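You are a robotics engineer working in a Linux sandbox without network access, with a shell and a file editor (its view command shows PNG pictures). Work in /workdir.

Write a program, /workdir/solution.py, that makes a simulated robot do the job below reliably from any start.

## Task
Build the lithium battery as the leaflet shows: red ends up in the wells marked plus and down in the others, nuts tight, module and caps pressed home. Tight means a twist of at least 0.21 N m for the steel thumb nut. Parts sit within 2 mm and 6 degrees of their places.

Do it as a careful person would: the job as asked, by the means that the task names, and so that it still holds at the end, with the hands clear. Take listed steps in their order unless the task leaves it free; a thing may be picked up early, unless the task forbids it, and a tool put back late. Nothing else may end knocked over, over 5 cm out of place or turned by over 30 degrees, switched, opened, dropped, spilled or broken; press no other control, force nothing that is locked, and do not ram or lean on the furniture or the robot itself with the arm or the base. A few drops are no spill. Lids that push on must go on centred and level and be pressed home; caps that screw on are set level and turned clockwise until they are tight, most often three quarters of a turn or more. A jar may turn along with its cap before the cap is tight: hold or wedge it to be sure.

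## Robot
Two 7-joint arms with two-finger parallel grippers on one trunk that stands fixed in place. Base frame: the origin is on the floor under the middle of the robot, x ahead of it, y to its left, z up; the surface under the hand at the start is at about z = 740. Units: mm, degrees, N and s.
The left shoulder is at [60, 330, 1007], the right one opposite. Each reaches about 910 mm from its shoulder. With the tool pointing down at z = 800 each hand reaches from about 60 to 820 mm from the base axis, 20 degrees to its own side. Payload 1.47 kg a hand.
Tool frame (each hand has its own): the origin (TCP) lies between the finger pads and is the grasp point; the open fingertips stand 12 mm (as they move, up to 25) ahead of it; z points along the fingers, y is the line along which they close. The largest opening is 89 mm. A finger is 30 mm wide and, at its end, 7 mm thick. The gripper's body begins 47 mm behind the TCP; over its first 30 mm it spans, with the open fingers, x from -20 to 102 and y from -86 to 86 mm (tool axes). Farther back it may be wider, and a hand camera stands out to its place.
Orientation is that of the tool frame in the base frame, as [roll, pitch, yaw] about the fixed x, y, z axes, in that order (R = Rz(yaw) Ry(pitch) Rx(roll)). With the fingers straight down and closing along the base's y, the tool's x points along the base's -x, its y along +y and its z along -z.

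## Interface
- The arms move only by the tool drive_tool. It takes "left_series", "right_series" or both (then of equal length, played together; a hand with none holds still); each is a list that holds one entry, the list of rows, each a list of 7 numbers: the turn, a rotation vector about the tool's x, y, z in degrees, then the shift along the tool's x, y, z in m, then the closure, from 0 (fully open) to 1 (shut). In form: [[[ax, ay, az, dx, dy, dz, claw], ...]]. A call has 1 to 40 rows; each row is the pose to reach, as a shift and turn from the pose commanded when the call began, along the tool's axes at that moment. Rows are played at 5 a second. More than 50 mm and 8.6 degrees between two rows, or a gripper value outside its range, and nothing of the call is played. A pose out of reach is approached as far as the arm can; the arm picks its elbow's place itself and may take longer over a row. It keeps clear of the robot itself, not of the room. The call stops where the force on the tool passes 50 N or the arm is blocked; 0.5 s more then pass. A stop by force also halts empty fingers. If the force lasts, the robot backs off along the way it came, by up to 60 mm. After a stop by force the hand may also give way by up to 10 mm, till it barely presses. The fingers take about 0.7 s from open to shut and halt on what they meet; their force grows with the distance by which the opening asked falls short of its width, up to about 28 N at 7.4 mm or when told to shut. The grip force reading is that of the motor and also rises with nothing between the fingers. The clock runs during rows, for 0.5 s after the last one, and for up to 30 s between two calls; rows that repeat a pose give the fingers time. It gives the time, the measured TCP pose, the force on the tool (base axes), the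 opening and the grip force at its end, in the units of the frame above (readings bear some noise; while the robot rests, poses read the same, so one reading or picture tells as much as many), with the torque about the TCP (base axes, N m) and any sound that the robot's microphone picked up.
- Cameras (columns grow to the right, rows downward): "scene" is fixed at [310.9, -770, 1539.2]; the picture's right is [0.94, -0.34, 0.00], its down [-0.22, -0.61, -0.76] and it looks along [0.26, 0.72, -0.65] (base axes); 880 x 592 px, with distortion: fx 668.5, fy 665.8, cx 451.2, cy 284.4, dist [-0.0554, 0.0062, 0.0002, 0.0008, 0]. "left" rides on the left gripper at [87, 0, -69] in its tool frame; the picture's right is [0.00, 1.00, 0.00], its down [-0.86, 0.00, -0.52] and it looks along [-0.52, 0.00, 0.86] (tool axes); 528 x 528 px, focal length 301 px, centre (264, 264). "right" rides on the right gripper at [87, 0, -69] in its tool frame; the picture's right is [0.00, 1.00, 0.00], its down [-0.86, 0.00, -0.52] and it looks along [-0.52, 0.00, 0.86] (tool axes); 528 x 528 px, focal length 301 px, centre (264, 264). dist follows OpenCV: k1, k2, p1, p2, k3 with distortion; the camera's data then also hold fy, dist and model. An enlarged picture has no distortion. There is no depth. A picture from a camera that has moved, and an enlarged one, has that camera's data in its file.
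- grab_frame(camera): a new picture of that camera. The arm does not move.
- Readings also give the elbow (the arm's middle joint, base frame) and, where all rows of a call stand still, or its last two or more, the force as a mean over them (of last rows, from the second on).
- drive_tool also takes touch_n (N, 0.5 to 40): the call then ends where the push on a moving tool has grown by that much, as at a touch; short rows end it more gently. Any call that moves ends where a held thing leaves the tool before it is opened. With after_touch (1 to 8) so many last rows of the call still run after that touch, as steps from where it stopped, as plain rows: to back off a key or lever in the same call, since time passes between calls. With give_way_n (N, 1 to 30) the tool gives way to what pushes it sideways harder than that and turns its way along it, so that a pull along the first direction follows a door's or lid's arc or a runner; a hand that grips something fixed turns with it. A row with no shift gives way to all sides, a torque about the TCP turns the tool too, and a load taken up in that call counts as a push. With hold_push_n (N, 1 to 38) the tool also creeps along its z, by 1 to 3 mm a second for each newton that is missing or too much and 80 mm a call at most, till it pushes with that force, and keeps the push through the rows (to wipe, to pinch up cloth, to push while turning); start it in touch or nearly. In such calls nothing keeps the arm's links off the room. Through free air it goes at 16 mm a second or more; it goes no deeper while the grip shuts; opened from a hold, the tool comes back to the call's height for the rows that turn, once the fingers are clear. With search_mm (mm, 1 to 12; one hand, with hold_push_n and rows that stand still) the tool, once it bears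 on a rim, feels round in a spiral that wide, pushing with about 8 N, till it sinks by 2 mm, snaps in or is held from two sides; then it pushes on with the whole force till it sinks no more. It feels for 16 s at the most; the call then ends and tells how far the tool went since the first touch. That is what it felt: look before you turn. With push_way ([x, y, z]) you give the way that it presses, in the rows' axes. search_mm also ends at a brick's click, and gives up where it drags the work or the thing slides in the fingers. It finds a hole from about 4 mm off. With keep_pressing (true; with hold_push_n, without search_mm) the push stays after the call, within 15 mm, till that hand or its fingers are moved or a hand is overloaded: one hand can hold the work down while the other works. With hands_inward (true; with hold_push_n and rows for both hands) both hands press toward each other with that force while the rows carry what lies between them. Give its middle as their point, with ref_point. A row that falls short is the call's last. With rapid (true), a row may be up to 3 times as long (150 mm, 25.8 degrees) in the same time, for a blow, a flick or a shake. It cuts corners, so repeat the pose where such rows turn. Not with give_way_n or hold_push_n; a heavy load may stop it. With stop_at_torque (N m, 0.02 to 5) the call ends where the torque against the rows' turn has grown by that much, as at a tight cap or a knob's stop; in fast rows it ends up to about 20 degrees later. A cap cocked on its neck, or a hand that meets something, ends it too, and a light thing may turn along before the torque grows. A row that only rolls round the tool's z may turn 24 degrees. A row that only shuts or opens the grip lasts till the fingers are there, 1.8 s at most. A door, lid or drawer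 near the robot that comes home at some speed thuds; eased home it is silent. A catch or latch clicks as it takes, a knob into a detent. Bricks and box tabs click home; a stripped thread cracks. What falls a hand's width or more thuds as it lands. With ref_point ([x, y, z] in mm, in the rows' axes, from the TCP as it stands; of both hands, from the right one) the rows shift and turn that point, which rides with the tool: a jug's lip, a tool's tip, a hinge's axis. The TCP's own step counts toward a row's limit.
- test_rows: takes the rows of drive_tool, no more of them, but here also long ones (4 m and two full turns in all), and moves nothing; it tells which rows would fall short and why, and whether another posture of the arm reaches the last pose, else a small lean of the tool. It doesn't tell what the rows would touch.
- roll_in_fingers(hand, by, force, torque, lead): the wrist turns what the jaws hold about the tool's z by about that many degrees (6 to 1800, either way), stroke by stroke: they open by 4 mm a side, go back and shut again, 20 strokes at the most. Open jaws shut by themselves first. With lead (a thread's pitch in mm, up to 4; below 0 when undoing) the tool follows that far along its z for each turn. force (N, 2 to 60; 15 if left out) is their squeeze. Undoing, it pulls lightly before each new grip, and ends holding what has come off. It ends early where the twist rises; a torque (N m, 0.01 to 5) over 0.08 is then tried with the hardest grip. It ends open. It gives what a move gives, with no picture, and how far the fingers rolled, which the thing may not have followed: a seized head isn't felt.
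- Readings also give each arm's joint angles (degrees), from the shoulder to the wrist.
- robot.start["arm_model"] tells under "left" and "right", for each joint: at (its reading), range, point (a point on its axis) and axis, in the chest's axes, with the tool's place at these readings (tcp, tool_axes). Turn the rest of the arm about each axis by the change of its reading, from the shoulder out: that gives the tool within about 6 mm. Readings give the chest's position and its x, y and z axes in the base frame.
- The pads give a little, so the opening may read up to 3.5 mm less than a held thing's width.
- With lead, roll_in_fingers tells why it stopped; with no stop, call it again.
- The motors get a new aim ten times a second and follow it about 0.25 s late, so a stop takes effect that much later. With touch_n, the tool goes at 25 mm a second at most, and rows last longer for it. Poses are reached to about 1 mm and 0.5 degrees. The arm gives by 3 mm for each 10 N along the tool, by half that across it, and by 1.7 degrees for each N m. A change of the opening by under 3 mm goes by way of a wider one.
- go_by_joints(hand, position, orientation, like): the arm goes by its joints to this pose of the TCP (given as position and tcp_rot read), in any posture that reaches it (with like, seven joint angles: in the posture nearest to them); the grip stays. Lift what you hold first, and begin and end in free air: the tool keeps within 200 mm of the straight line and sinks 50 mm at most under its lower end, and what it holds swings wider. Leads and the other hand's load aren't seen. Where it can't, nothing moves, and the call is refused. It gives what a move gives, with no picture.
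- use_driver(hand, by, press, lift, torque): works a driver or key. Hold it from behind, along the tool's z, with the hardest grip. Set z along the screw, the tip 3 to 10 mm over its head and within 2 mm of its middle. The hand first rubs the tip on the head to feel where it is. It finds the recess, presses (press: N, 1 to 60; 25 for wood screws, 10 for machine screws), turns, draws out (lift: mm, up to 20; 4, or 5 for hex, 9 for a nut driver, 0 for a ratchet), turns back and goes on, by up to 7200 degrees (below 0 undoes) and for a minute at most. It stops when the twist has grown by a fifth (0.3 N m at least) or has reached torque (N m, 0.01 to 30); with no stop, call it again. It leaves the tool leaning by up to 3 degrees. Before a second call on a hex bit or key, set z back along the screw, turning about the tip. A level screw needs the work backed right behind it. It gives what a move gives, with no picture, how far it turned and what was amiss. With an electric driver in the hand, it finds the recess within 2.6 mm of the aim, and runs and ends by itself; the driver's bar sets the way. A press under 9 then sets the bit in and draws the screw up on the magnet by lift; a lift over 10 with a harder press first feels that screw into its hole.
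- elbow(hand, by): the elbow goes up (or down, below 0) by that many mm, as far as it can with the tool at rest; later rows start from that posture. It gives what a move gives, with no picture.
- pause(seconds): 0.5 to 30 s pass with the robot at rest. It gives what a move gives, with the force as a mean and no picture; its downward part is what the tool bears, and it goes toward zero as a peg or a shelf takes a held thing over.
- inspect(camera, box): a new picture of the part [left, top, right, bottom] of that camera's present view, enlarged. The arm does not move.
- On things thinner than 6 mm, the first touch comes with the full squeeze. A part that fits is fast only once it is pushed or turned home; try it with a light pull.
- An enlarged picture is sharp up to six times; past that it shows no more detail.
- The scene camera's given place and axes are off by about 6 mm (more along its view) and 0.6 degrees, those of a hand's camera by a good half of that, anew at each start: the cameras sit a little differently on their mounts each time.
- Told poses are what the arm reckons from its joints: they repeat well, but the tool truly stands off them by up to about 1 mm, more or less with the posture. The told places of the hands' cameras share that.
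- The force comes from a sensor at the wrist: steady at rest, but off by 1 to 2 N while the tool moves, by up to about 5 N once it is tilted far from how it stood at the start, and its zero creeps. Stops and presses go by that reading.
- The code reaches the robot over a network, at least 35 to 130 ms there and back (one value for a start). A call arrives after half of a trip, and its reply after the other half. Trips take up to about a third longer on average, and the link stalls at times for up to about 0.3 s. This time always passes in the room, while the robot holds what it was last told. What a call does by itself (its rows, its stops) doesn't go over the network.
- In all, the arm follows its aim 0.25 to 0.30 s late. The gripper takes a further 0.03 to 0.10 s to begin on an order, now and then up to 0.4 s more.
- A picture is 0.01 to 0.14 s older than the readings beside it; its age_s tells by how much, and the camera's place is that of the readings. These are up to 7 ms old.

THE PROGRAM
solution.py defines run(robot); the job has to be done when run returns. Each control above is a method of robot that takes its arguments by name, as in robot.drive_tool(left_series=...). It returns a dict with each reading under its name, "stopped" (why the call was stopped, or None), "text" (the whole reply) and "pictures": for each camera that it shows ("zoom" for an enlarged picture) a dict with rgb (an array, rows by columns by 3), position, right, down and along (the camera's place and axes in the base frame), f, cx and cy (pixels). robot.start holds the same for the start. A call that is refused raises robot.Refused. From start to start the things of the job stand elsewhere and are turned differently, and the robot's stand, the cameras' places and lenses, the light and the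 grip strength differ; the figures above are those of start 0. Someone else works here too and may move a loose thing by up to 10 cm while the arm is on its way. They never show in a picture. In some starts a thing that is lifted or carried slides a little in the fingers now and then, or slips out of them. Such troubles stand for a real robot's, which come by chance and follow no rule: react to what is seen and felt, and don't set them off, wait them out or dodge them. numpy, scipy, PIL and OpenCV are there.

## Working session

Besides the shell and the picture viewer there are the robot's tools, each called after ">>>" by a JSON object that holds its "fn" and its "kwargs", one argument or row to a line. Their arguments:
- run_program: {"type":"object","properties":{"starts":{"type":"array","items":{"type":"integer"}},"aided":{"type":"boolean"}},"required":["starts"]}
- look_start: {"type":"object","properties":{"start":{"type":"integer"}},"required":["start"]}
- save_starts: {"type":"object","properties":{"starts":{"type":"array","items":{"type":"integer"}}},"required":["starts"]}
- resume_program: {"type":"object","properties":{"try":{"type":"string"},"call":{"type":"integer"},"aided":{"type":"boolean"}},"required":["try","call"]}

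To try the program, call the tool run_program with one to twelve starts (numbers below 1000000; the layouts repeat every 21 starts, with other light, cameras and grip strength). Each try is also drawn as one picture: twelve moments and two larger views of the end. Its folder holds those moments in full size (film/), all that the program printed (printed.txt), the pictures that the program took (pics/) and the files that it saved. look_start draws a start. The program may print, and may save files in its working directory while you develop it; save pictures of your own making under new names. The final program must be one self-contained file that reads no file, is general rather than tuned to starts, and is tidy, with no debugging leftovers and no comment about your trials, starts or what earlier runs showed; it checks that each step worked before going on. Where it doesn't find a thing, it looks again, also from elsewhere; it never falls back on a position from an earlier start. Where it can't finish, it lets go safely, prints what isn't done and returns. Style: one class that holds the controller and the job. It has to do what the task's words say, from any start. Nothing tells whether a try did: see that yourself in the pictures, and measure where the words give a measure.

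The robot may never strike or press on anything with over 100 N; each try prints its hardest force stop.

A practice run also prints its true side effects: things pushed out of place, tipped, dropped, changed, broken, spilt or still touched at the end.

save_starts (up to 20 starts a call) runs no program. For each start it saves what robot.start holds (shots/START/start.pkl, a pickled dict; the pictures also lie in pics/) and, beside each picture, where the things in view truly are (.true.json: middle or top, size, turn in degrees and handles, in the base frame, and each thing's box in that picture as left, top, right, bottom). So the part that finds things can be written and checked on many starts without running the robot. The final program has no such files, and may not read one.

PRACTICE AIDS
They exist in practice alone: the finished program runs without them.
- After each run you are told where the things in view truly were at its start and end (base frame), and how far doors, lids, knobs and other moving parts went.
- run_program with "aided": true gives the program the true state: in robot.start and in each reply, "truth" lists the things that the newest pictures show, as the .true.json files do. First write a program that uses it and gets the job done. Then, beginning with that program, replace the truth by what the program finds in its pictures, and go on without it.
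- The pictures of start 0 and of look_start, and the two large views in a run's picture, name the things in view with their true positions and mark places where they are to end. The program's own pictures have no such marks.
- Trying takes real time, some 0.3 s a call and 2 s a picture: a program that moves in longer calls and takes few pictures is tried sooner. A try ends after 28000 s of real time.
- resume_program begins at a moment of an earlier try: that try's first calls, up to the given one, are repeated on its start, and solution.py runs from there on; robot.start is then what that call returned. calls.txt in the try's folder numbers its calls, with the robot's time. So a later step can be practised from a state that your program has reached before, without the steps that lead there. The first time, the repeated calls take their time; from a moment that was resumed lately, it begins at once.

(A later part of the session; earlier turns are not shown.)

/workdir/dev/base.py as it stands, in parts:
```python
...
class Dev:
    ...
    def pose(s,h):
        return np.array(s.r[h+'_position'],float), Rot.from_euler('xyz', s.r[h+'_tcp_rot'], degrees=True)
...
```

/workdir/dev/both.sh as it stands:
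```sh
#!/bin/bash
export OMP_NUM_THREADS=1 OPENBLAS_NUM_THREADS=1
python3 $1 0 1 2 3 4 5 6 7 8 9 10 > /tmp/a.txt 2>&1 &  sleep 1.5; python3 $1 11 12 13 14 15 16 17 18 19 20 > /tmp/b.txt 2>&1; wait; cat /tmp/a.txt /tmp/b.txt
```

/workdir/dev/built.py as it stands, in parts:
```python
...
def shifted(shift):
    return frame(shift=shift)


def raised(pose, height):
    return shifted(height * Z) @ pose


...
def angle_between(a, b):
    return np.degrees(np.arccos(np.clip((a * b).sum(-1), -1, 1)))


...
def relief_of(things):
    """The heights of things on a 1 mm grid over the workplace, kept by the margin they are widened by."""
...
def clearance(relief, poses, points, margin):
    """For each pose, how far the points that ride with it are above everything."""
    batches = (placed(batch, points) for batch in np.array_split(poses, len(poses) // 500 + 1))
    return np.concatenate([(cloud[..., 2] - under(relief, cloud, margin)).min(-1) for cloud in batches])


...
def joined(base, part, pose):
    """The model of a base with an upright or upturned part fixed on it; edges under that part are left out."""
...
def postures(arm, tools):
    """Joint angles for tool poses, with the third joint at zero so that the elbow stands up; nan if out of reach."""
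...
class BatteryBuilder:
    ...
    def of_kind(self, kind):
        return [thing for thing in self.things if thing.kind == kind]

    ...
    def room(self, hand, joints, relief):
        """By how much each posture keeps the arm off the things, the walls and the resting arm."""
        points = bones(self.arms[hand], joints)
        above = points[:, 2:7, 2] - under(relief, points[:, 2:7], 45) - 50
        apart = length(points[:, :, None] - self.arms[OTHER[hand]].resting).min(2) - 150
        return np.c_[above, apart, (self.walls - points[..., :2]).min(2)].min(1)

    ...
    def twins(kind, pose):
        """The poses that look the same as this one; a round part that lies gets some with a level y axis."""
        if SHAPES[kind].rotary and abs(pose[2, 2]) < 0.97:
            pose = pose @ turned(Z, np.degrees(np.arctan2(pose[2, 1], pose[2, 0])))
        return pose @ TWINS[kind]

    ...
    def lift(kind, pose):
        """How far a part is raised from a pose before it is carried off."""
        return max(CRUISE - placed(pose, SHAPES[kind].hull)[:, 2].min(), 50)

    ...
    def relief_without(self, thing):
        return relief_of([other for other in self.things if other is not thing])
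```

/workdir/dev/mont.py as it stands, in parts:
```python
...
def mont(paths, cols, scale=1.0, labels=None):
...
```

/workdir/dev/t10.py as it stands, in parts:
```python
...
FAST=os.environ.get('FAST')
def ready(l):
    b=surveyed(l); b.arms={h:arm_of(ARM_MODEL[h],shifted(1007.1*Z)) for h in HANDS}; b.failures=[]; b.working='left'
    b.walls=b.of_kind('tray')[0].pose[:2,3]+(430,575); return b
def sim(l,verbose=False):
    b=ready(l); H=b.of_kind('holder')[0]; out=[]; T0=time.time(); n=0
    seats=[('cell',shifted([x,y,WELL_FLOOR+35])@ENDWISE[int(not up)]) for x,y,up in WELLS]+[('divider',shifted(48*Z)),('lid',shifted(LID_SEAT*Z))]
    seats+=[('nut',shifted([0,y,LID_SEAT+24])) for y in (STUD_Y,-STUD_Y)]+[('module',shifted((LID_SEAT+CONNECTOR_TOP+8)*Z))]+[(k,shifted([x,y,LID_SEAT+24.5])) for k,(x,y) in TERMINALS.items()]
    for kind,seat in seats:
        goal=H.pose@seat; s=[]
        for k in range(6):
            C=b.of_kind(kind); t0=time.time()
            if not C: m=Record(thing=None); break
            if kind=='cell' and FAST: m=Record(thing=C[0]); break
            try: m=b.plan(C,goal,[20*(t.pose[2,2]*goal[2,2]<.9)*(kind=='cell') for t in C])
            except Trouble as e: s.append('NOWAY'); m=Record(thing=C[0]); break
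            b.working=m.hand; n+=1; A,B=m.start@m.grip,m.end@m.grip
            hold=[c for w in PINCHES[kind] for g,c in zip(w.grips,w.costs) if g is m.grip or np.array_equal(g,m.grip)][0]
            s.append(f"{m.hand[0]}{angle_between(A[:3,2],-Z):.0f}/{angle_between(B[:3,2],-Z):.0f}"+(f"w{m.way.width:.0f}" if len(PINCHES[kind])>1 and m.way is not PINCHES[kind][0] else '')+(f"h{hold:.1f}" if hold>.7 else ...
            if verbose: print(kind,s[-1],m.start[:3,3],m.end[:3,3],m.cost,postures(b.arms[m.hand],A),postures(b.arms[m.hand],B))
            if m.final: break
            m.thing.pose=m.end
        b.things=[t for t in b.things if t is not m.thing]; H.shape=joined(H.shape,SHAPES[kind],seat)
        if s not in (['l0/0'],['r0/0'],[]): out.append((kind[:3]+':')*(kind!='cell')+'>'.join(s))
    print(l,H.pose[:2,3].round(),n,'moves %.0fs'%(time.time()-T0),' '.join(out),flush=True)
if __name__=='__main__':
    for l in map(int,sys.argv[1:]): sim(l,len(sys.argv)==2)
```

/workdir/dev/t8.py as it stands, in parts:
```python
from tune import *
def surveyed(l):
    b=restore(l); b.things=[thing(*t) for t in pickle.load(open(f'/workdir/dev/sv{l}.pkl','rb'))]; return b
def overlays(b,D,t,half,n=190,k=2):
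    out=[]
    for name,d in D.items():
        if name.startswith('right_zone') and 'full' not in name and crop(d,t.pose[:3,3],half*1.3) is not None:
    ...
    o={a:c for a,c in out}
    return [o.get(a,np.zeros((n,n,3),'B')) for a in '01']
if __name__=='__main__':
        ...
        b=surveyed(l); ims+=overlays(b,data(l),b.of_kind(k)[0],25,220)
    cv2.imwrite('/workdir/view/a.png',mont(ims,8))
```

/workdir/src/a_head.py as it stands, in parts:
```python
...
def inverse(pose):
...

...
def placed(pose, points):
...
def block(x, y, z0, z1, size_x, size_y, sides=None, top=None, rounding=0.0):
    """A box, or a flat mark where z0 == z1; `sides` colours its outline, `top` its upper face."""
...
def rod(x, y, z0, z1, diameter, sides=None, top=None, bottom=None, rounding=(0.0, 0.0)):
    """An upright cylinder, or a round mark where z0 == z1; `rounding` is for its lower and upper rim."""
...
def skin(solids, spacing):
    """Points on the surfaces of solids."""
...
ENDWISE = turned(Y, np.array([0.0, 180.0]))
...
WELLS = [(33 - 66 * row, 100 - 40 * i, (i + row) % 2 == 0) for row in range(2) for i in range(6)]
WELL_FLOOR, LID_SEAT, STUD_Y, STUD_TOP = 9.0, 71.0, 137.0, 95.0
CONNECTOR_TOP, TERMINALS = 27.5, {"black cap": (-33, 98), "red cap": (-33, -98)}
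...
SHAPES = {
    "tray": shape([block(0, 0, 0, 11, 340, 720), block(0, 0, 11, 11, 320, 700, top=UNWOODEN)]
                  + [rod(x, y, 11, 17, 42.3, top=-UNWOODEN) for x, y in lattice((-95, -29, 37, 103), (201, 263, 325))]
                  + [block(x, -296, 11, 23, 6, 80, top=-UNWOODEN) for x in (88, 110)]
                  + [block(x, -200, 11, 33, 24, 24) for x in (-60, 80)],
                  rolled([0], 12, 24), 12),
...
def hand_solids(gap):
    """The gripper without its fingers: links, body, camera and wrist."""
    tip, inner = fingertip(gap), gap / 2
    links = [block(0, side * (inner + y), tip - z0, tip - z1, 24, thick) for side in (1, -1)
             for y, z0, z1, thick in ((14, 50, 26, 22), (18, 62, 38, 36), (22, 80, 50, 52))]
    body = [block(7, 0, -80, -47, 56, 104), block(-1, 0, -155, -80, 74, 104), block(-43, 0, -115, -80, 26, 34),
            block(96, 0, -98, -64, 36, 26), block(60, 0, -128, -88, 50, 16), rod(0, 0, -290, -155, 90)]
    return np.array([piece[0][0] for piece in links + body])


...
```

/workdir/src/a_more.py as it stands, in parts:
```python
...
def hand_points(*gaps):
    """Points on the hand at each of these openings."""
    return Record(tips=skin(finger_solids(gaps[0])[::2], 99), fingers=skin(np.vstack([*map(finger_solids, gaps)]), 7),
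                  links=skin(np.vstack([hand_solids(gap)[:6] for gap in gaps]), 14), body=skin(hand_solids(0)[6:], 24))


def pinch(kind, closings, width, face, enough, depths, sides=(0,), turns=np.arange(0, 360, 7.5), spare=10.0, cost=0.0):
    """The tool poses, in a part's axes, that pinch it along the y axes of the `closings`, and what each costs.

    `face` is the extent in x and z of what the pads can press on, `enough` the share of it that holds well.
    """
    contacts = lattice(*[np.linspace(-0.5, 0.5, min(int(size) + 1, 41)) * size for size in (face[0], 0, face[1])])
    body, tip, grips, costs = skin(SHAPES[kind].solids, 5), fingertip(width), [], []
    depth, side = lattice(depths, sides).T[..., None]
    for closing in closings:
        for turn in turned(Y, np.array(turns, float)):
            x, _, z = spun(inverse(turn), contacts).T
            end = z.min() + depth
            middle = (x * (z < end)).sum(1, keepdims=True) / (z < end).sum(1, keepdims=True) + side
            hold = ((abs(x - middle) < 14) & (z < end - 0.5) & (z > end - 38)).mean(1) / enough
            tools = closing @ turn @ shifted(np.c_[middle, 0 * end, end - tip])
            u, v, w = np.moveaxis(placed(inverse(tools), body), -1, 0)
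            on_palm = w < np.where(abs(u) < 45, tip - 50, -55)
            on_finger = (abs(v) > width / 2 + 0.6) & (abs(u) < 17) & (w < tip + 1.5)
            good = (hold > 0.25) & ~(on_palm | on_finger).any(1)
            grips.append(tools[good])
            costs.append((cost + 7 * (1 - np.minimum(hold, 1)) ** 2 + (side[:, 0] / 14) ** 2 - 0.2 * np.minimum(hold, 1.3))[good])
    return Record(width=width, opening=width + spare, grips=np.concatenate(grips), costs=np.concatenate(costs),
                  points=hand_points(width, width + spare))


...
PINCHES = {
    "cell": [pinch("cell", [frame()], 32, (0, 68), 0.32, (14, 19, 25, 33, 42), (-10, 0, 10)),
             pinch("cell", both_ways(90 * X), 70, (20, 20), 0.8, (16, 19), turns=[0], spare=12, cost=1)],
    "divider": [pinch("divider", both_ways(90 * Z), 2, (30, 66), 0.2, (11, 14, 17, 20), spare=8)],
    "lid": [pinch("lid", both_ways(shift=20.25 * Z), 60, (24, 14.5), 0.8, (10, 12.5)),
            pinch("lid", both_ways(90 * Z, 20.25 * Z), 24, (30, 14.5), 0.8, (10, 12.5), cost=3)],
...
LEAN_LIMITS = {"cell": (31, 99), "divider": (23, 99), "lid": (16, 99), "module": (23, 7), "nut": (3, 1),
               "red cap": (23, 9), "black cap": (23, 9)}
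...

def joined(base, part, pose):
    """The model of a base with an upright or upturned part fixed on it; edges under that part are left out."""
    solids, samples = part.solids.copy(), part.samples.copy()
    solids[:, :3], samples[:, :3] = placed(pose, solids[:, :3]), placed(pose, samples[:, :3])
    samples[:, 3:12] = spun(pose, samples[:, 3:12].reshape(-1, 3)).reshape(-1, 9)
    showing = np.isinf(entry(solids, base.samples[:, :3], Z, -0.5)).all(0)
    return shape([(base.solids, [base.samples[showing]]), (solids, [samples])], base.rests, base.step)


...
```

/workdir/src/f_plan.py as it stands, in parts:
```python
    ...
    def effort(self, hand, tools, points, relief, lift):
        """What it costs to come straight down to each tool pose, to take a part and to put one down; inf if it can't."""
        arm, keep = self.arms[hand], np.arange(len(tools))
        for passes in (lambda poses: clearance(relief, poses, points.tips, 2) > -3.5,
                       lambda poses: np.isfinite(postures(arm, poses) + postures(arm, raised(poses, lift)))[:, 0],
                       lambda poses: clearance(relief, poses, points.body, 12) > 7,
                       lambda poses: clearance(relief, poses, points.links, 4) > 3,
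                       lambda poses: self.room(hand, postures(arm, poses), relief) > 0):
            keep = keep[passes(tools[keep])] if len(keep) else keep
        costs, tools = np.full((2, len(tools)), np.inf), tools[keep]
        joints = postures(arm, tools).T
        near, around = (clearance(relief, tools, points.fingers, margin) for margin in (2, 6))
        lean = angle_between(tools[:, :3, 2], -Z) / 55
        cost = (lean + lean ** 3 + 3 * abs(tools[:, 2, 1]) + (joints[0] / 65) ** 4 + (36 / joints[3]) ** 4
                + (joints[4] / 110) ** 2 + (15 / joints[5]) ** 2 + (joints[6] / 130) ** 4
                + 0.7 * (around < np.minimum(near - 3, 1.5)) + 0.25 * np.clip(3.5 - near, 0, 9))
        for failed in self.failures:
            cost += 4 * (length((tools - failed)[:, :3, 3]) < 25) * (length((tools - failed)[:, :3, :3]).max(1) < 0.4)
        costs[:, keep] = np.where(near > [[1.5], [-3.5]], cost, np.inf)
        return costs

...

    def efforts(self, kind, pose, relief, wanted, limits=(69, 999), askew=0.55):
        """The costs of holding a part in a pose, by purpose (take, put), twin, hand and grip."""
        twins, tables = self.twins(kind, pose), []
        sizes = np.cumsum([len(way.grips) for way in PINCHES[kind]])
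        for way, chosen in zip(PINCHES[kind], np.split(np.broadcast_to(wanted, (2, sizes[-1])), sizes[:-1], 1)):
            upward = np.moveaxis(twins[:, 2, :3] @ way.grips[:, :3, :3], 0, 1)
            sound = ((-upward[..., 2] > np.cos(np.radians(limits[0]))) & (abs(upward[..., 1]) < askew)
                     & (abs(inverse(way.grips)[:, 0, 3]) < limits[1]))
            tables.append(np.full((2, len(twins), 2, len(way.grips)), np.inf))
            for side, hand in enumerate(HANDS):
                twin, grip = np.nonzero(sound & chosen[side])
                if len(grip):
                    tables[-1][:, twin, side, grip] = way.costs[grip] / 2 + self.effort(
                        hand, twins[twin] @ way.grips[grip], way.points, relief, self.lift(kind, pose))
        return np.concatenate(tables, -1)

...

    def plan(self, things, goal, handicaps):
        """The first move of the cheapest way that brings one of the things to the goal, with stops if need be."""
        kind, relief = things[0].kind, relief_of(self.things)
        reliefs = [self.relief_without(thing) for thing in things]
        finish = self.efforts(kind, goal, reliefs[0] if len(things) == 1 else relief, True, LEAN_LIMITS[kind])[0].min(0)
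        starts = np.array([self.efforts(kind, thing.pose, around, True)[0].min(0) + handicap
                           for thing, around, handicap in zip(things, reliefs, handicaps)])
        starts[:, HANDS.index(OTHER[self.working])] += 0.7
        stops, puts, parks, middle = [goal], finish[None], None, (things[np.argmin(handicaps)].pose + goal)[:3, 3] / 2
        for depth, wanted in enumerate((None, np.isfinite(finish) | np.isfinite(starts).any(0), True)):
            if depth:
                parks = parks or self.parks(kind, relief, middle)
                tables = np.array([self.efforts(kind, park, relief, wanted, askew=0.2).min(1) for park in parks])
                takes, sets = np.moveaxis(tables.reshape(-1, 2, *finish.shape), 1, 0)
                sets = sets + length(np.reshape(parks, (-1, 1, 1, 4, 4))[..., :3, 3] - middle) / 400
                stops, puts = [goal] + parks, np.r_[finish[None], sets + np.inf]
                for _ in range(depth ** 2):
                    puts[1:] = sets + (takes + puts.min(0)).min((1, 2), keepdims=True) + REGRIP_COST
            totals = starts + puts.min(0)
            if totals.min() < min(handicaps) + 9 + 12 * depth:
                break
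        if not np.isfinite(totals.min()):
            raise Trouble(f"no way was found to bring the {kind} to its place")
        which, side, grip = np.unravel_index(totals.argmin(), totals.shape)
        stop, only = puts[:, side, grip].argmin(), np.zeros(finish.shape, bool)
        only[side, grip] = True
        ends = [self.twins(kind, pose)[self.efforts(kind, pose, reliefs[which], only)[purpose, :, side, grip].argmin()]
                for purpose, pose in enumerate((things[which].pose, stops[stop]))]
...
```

```bash
cd /workdir; cat > dev/t12.py <<'E'
from t10 import *
def why(l,kind,i=0,full=True,goal=None):
    b=ready(l); H=b.of_kind('holder')[0]; t=b.of_kind(kind)[i]
    if full:
        for x,y,up in WELLS: H.shape=joined(H.shape,SHAPES['cell'],shifted([x,y,44.]))
        b.things=[u for u in b.things if u.kind!='cell']
        if kind!='divider': H.shape=joined(H.shape,SHAPES['lid'],shifted(71*Z)); b.things=[u for u in b.things if u.kind not in('lid','divider')]
    rel=b.relief_without(t); pose=t.pose if goal is None else H.pose@goal
    print(l,kind,pose[:3,3],'z',pose[:3,2],'y',pose[:3,1],'holder',H.pose[:2,3],'leaflet',b.of_kind('leaflet')[0].pose[:2,3])
    for hand in HANDS:
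        arm=b.arms[hand]; T=np.concatenate([(b.twins(kind,pose)[:,None]@w.grips).reshape(-1,4,4) for w in PINCHES[kind][:1]]); P=PINCHES[kind][0].points
        T=T[(T[:,2,2]<-.35)&(abs(T[:,2,1])<.55)]; s=f'  {hand} {len(T)}'
        for n,f in (('ik',lambda T:np.isfinite(postures(arm,T))[:,0]),('ikup',lambda T:np.isfinite(postures(arm,raised(T,b.lift(kind,pose))))[:,0]),('tips',lambda T:clearance(rel,T,P.tips,2)>1.5),('fing',lambda T:clearance(rel,T,P.fingers,2)>1.5),('links',lambda T:clearance(rel,T,P.links,4)>3),('body',lambda T:clearance(rel,T,P.body,12)>7),('room',lambda T:b.room(hand,postures(arm,T),rel)>0)):
            if len(T): T=T[f(T)]; s+=f' {n} {len(T)}'+(f'({angle_between(T[:,:3,2],-Z).min():.0f})' if len(T) else '')
        print(s)
why(13,'divider'); why(13,'divider',goal=shifted(48*Z))
for full in (True,False):
    why(14,'nut',1,full); why(17,'nut',0,full); why(20,'module',0,full)
why(2,'nut',0)
E
python3 dev/t12.py
```

```text
13 divider [ 619.31 -189.29  784.  ] z [ 0. -0.  1.] y [ 1.  0. -0.] holder [686.55  13.2 ] leaflet [889.39  46.19]
  left 168 ik 60(15) ikup 44(22) tips 44(22) fing 44(22) links 44(22) body 44(22) room 44(22)
  right 168 ik 56(0) ikup 52(0) tips 52(0) fing 52(0) links 52(0) body 52(0) room 52(0)
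13 divider [686.57  13.2  798.84] z [ 0. -0.  1.] y [-0.  1.  0.] holder [686.55  13.2 ] leaflet [889.39  46.19]
  left 168 ik 92(0) ikup 76(7) tips 76(7) fing 20(7) links 20(7) body 20(7) room 20(7)
  right 168 ik 92(0) ikup 60(15) tips 60(15) fing 8(15) links 8(15) body 8(15) room 8(15)
14 nut [591.9  -76.39 751.03] z [0.98 0.03 0.21] y [-0.03  1.    0.01] holder [484.95 -39.98] leaflet [669.09 -31.78]
  left 2640 ik 848(3) ikup 781(3) tips 36(3) fing 26(3) links 20(3) body 0
  right 2640 ik 847(3) ikup 762(3) tips 16(3) fing 13(3) links 13(3) body 0
17 nut [ 794.81 -128.56  751.01] z [-0. -0.  1.] y [0.09 1.   0.  ] holder [686.5  -39.03] leaflet [864.01 -27.65]
  left 6840 ik 27(38) ikup 21(38) tips 4(45) fing 0
  right 6840 ik 1241(15) ikup 1106(15) tips 91(15) fing 20(15) links 17(15) body 0
20 module [753.07  86.73 766.46] z [0.31 0.01 0.95] y [ 0.95 -0.01 -0.31] holder [634.81  61.71] leaflet [828.59 109.5 ]
  left 432 ik 47(4) ikup 36(12) tips 34(12) fing 34(12) links 31(12) body 15(12) room 15(12)
  right 432 ik 118(27) ikup 101(27) tips 86(27) fing 74(27) links 13(27) body 0
14 nut [591.9  -76.39 751.03] z [0.98 0.03 0.21] y [-0.03  1.    0.01] holder [484.95 -39.98] leaflet [669.09 -31.78]
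  left 2640 ik 848(3) ikup 781(3) tips 36(3) fing 26(3) links 4(42) body 1(42) room 1(42)
  right 2640 ik 847(3) ikup 762(3) tips 16(3) fing 13(3) links 0
17 nut [ 794.81 -128.56  751.01] z [-0. -0.  1.] y [0.09 1.   0.  ] holder [686.5  -39.03] leaflet [864.01 -27.65]
  left 6840 ik 27(38) ikup 21(38) tips 4(45) fing 0
  right 6840 ik 1241(15) ikup 1106(15) tips 91(15) fing 20(15) links 20(15) body 16(15) room 16(15)
20 module [753.07  86.73 766.46] z [0.31 0.01 0.95] y [ 0.95 -0.01 -0.31] holder [634.81  61.71] leaflet [828.59 109.5 ]
  left 432 ik 47(4) ikup 36(12) tips 34(12) fing 34(12) links 34(12) body 34(12) room 34(12)
  right 432 ik 118(27) ikup 101(27) tips 86(27) fing 74(27) links 70(27) body 27(27) room 27(27)
2 nut [ 612.07 -466.54  750.99] z [-0.  0.  1.] y [ 0.09  1.   -0.  ] holder [532.86 -88.87] leaflet [701.09   8.38]
  left 6840 ik 0
  right 6840 ik 3347(0) ikup 3239(0) tips 1082(0) fing 709(0) links 706(0) body 609(0) room 609(0)
```

```bash
cd /workdir; cat > dev/t13.py <<'E'
from t10 import *
def top(b,scale=.5):
    r=relief_of(b.things)[0]; T=b.of_kind('tray')[0].pose; x0,y0=(T[:2,3]-GRID_ORIGIN).astype(int)
    im=cv2.applyColorMap(np.clip((r[x0-220:x0+400,y0-520:y0+520]-740)*2.2,0,255).astype('B'),cv2.COLORMAP_TURBO)[::-1,::-1]
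    return cv2.resize(im,None,fx=scale,fy=scale,interpolation=cv2.INTER_AREA)
if __name__=='__main__':
    ims=[]
    for l in range(21):
        im=top(ready(l),.37); cv2.putText(im,str(l),(5,20),0,.7,(255,255,255),2); ims.append(im)
    cv2.imwrite('view/a.png',mont(ims,4))
E
python3 dev/t13.py
```

```text
(no output)
```

View /workdir/view/a.png

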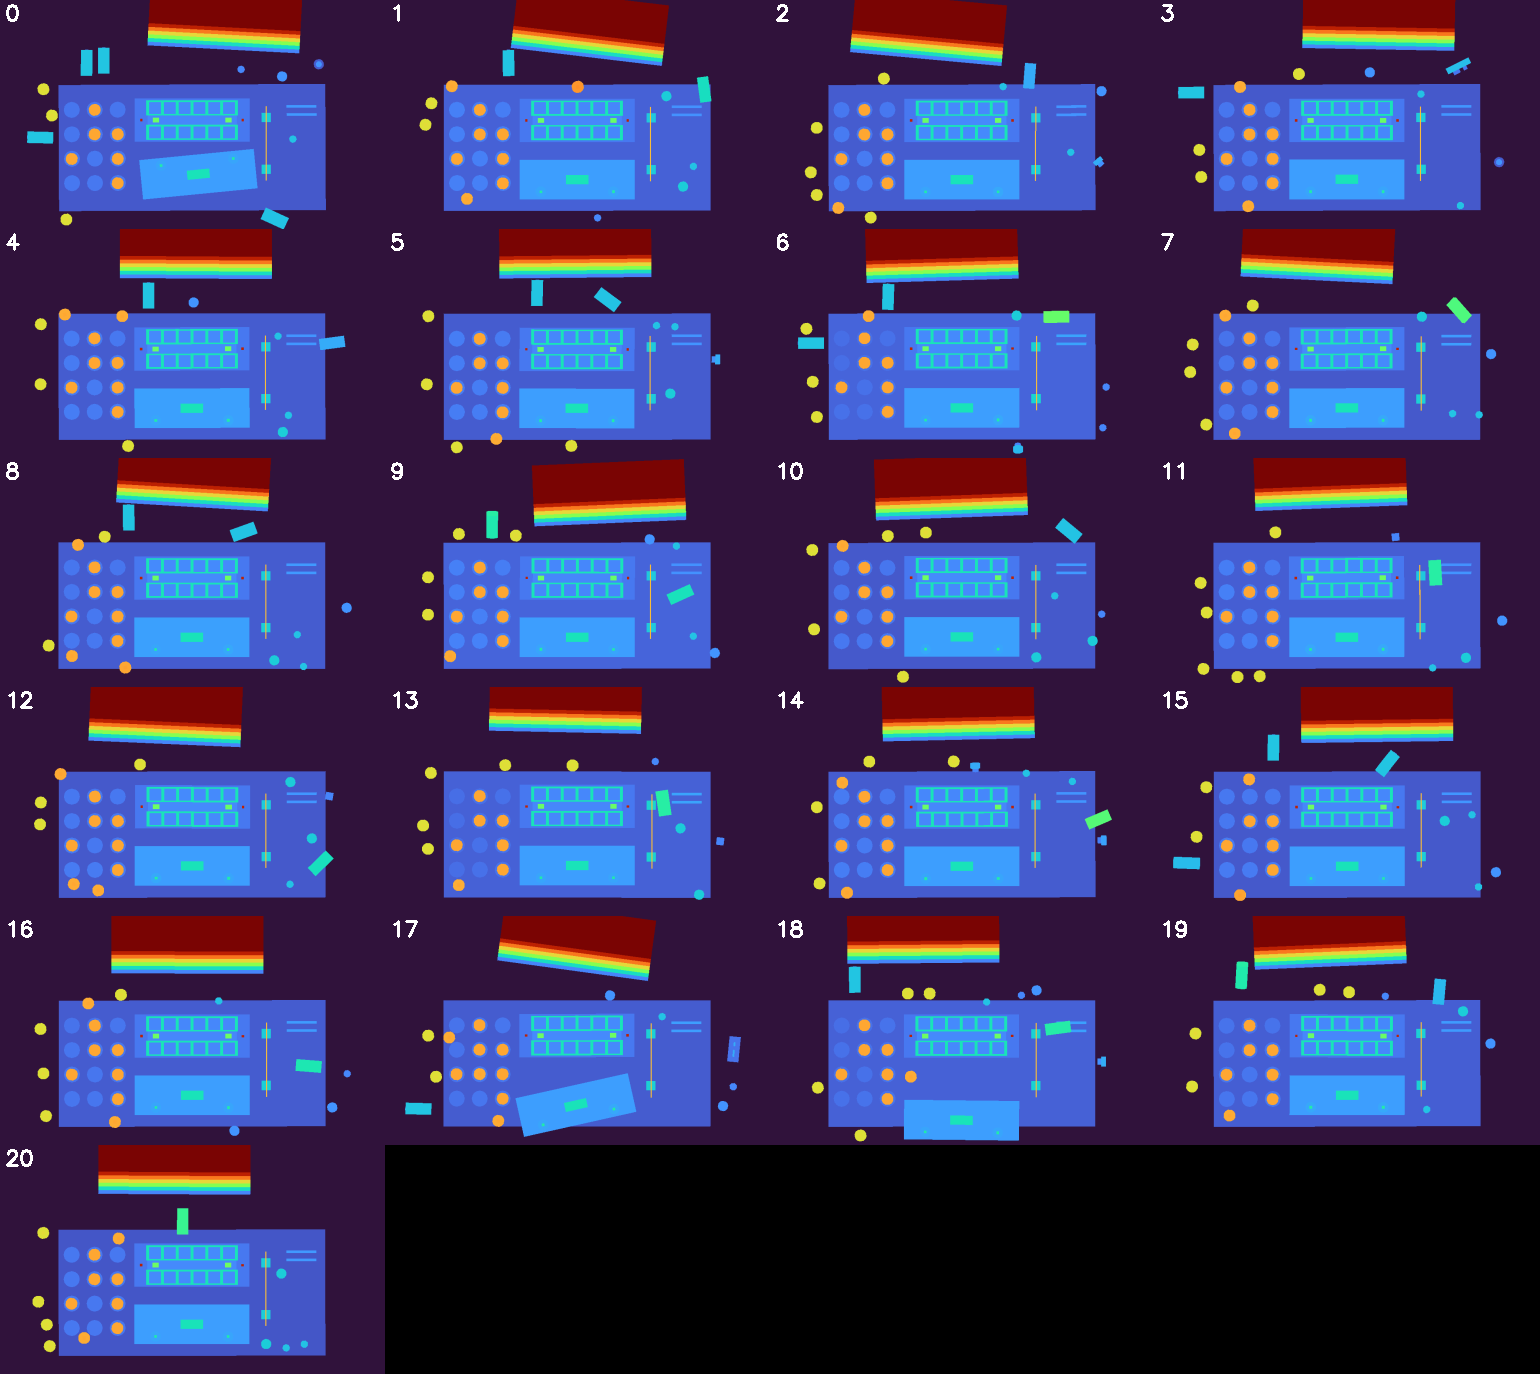

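```bash
cd /workdir; python3 - <<'E'
s=open('src/a_head.py').read()
s=s.replace('''    body = [block(7, 0, -80, -47, 56, 104), block(-1, 0, -155, -80, 74, 104), block(-43, 0, -115, -80, 26, 34),
            block(96, 0, -98, -64, 36, 26), block(60, 0, -128, -88, 50, 16), rod(0, 0, -290, -155, 90)]''','''    body = [block(7, 0, -80, -47, 56, 104), block(-43, 0, -115, -80, 26, 34), block(96, 0, -98, -64, 36, 26),
            block(-1, 0, -155, -80, 74, 104), block(60, 0, -128, -88, 50, 16), rod(0, 0, -290, -155, 90)]''')
open('src/a_head.py','w').write(s)
s=open('src/a_more.py').read()
s=s.replace('''                  links=skin(np.vstack([hand_solids(gap)[:6] for gap in gaps]), 14), body=skin(hand_solids(0)[6:], 24))''','''                  front=skin(np.r_[hand_solids(gaps[0])[:6], hand_solids(gaps[-1])[:9]], 14),
                  back=skin(hand_solids(0)[9:], 24))''')
s=s.replace("cost + 7 * (1 -","cost + 10 * (1 -")
s=s.replace('''def joined(base''','''# Where each part goes, in the holder's axes and in the leaflet's order.
SEATS = ([("cell", shifted([x, y, WELL_FLOOR + 35]) @ ENDWISE[int(not red_up)]) for x, y, red_up in WELLS]
         + [("divider", shifted(42 * Z)), ("lid", shifted(LID_SEAT * Z))]
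         + [("nut", shifted([0, y, LID_SEAT + 24])) for y in (STUD_Y, -STUD_Y)]
         + [("module", shifted((LID_SEAT + CONNECTOR_TOP + 8) * Z))]
         + [(kind, shifted([x, y, LID_SEAT + 24.5])) for kind, (x, y) in TERMINALS.items()])


def joined(base''')
open('src/a_more.py','w').write(s)
s=open('src/f_plan.py').read()
s=s.replace('''poses, points.body, 12) > 7,''','''poses, points.back, 10) > 5,''').replace("poses, points.links, 4) > 3","poses, points.front, 5) > 3")
s=s.replace('''+ 0.25 * np.clip(3.5 - near, 0, 9))''','''+ 0.25 * np.clip(3.5 - near, 0, 9)
                + 1.5 * (clearance(relief, tools, points.front, 10) < 7))''')
s=s.replace("wanted, limits=(69, 999), askew=0.55):","wanted=True, limits=(69, 999), askew=0.62):")
s=s.replace("self.efforts(kind, park, relief, wanted, askew=0.2).min(1)","self.efforts(kind, park, relief, wanted, askew=0.2 if SHAPES[kind].rotary else 0.62).min(1)")
s=s.replace('''    def plan(self, things, goal, handicaps):
        """The first move of the cheapest way that brings one of the things to the goal, with stops if need be."""
        kind, relief = things[0].kind, relief_of(self.things)
        reliefs = [self.relief_without(thing) for thing in things]
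''','''    def plan(self, things, goal, handicaps=(0,), ahead=()):
        """The first move of the cheapest way that brings one of the things to the goal, with stops if need be.

        `ahead` lists what will have been built by then; given that, the move is always one to a stop.
        """
        kind, relief = things[0].kind, relief_of([*self.things, *ahead])
        reliefs = [self.relief_without(thing) for thing in things]
''')
s=s.replace("self.efforts(kind, goal, reliefs[0] if len(things) == 1 else relief, True, LEAN_LIMITS[kind])","self.efforts(kind, goal, relief, limits=LEAN_LIMITS[kind])")
s=s.replace("thing.pose, around, True)","thing.pose, around)")
s=s.replace('''            totals = starts + puts.min(0)
''','''            if ahead:
                puts[0] = np.inf
            totals = starts + puts.min(0)
''').replace("stops, puts, parks, middle = [goal], finish[None], None,","stops, puts, parks, middle = [goal], np.array([finish]), None,")
open('src/f_plan.py','w').write(s)
s=open('dev/t10.py').read()
i=s.index("    seats=["); j=s.index("    for kind,seat in seats")
s=s[:i]+"    seats=SEATS; pend=True\n"+s[j:]
s=s.replace("goal=H.pose@seat; s=[]","""goal=raised(H.pose@seat,6*(kind=='divider')); s=[]
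        if kind=='cell':
            F=Record(kind='holder',pose=H.pose,shape=joined(SHAPES['holder'],SHAPES['lid'],shifted(71*Z)))
            for t in [t for t in b.things if t.kind in ('nut','module','red cap','black cap') and not hasattr(t,'ok')]:
                fut=b.efforts(t.kind,t.pose,relief_of([F]+[u for u in b.things if u is not t and u.kind not in ('cell','lid','divider')]))[0].min()
                if fut<4: t.ok=1; continue
                try: m=b.plan([t],H.pose@dict(SEATS)[t.kind],ahead=[F]); t.pose=m.end; out.append(f'EARLY {t.kind} {fut:.1f} {m.cost:.1f}')
                except Trouble: out.append('later')""")
s=s.replace("[20*(t.pose[2,2]*goal[2,2]<.9)*(kind=='cell') for t in C]","[(20*((t.pose[2,2]*goal[2,2]<.9) if goal[2,2]<0 else t.pose[2,2]<-.9)+3*(abs(placed(inverse(H.pose),t.pose[:3,3])[:2])>(170,200)).any())*(kind=='cell') for t in C]")
open('dev/t10.py','w').write(s)
s=open('dev/t12.py').read()
s=s.replace("P.links,4","P.front,5").replace("P.body,12)>7","P.back,10)>5"); s=s[:s.index("why(13,'divider');")]
open('dev/t12.py','w').write(s)
E
cat > /tmp/q.py <<'E'
import sys; sys.path.insert(0,'/workdir/dev')
from t12 import *
b=ready(13); H=b.of_kind('holder')[0]; t=b.of_kind('divider')[0]
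for x,y,up in WELLS: H.shape=joined(H.shape,SHAPES['cell'],shifted([x,y,44.]))
rel=relief_of(b.things); w=PINCHES['divider'][0]
A=b.efforts('divider',t.pose,b.relief_without(t))[0].min(0); B=b.efforts('divider',H.pose@shifted(48*Z),rel,limits=LEAN_LIMITS['divider'])[0].min(0)
for s in (0,1):
    for g in np.flatnonzero(np.isfinite(B[s])): print(s,g,w.grips[g][:3,2],w.grips[g][:3,3],A[s,g],B[s,g])
E
python3 /tmp/q.py
```

```text
0 30 [ 0.    0.38 -0.92] [ -0.   -12.98  48.31] 3.381758766793528 3.7784506216275053
0 34 [ 0.    0.26 -0.97] [-0.   -7.67 48.81] inf 2.934262901787492
0 38 [ 0.    0.13 -0.99] [-0.   -3.62 47.99] inf 2.483784417747065
0 39 [ 0.    0.13 -0.99] [-0.   -3.13 45.03] inf 1.6272935160075264
0 40 [ 0.    0.13 -0.99] [-0.   -2.8  42.05] inf 1.550540569186007
0 46 [-0.   -0.13 -0.99] [ 0.    3.62 47.99] inf 2.0196011775440343
0 47 [-0.   -0.13 -0.99] [ 0.    3.13 45.03] inf 1.163201145890834
0 48 [-0.   -0.13 -0.99] [ 0.    2.8  42.05] inf 1.0868715539032885
0 50 [-0.   -0.26 -0.97] [ 0.    7.67 48.81] inf 2.6272311912775628
0 54 [-0.   -0.38 -0.92] [ 0.   12.98 48.31] 2.680644366777499 3.6458730142747164
0 114 [-0.   -0.38 -0.92] [ 0.   12.98 48.31] 3.381758766793528 3.7784506216275053
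0 118 [-0.   -0.26 -0.97] [ 0.    7.67 48.81] inf 2.934262901787492
0 122 [-0.   -0.13 -0.99] [ 0.    3.62 47.99] inf 2.483784417747065
0 123 [-0.   -0.13 -0.99] [ 0.    3.13 45.03] inf 1.6272935160075264
0 124 [-0.   -0.13 -0.99] [ 0.    2.8  42.05] inf 1.550540569186007
0 130 [ 0.    0.13 -0.99] [-0.   -3.62 47.99] inf 2.0196011775440343
0 131 [ 0.    0.13 -0.99] [-0.   -3.13 45.03] inf 1.1632011458908342
0 132 [ 0.    0.13 -0.99] [-0.   -2.8  42.05] inf 1.0868715539032885
0 134 [ 0.    0.26 -0.97] [-0.   -7.67 48.81] inf 2.6272311912775628
0 138 [ 0.    0.38 -0.92] [ -0.   -12.98  48.31] 2.680644366777499 3.6458730142747164
1 30 [ 0.    0.38 -0.92] [ -0.   -12.98  48.31] inf 3.830451274416922
1 34 [ 0.    0.26 -0.97] [-0.   -7.67 48.81] 1.4486263447805765 3.0107914624094843
1 50 [-0.   -0.26 -0.97] [ 0.    7.67 48.81] 1.7008074419853354 2.6446253137595077
1 54 [-0.   -0.38 -0.92] [ 0.   12.98 48.31] 3.156673215850382 3.640331630111983
1 114 [-0.   -0.38 -0.92] [ 0.   12.98 48.31] inf 3.830451274416922
1 118 [-0.   -0.26 -0.97] [ 0.    7.67 48.81] 1.4486263447805765 3.010791462409485
1 134 [ 0.    0.26 -0.97] [-0.   -7.67 48.81] 1.7008074419853354 2.6446253137595077
1 138 [ 0.    0.38 -0.92] [ -0.   -12.98  48.31] 3.156673215850382 3.640331630111983
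```

```bash
cd /workdir; mkdir -p /tmp/snap && python3 -c "
import sys; sys.path.insert(0,'dev'); import off" && (nohup dev/both.sh dev/t10.py > /tmp/plan.txt 2>&1 &); sleep 8
```

```text
(no output)
```

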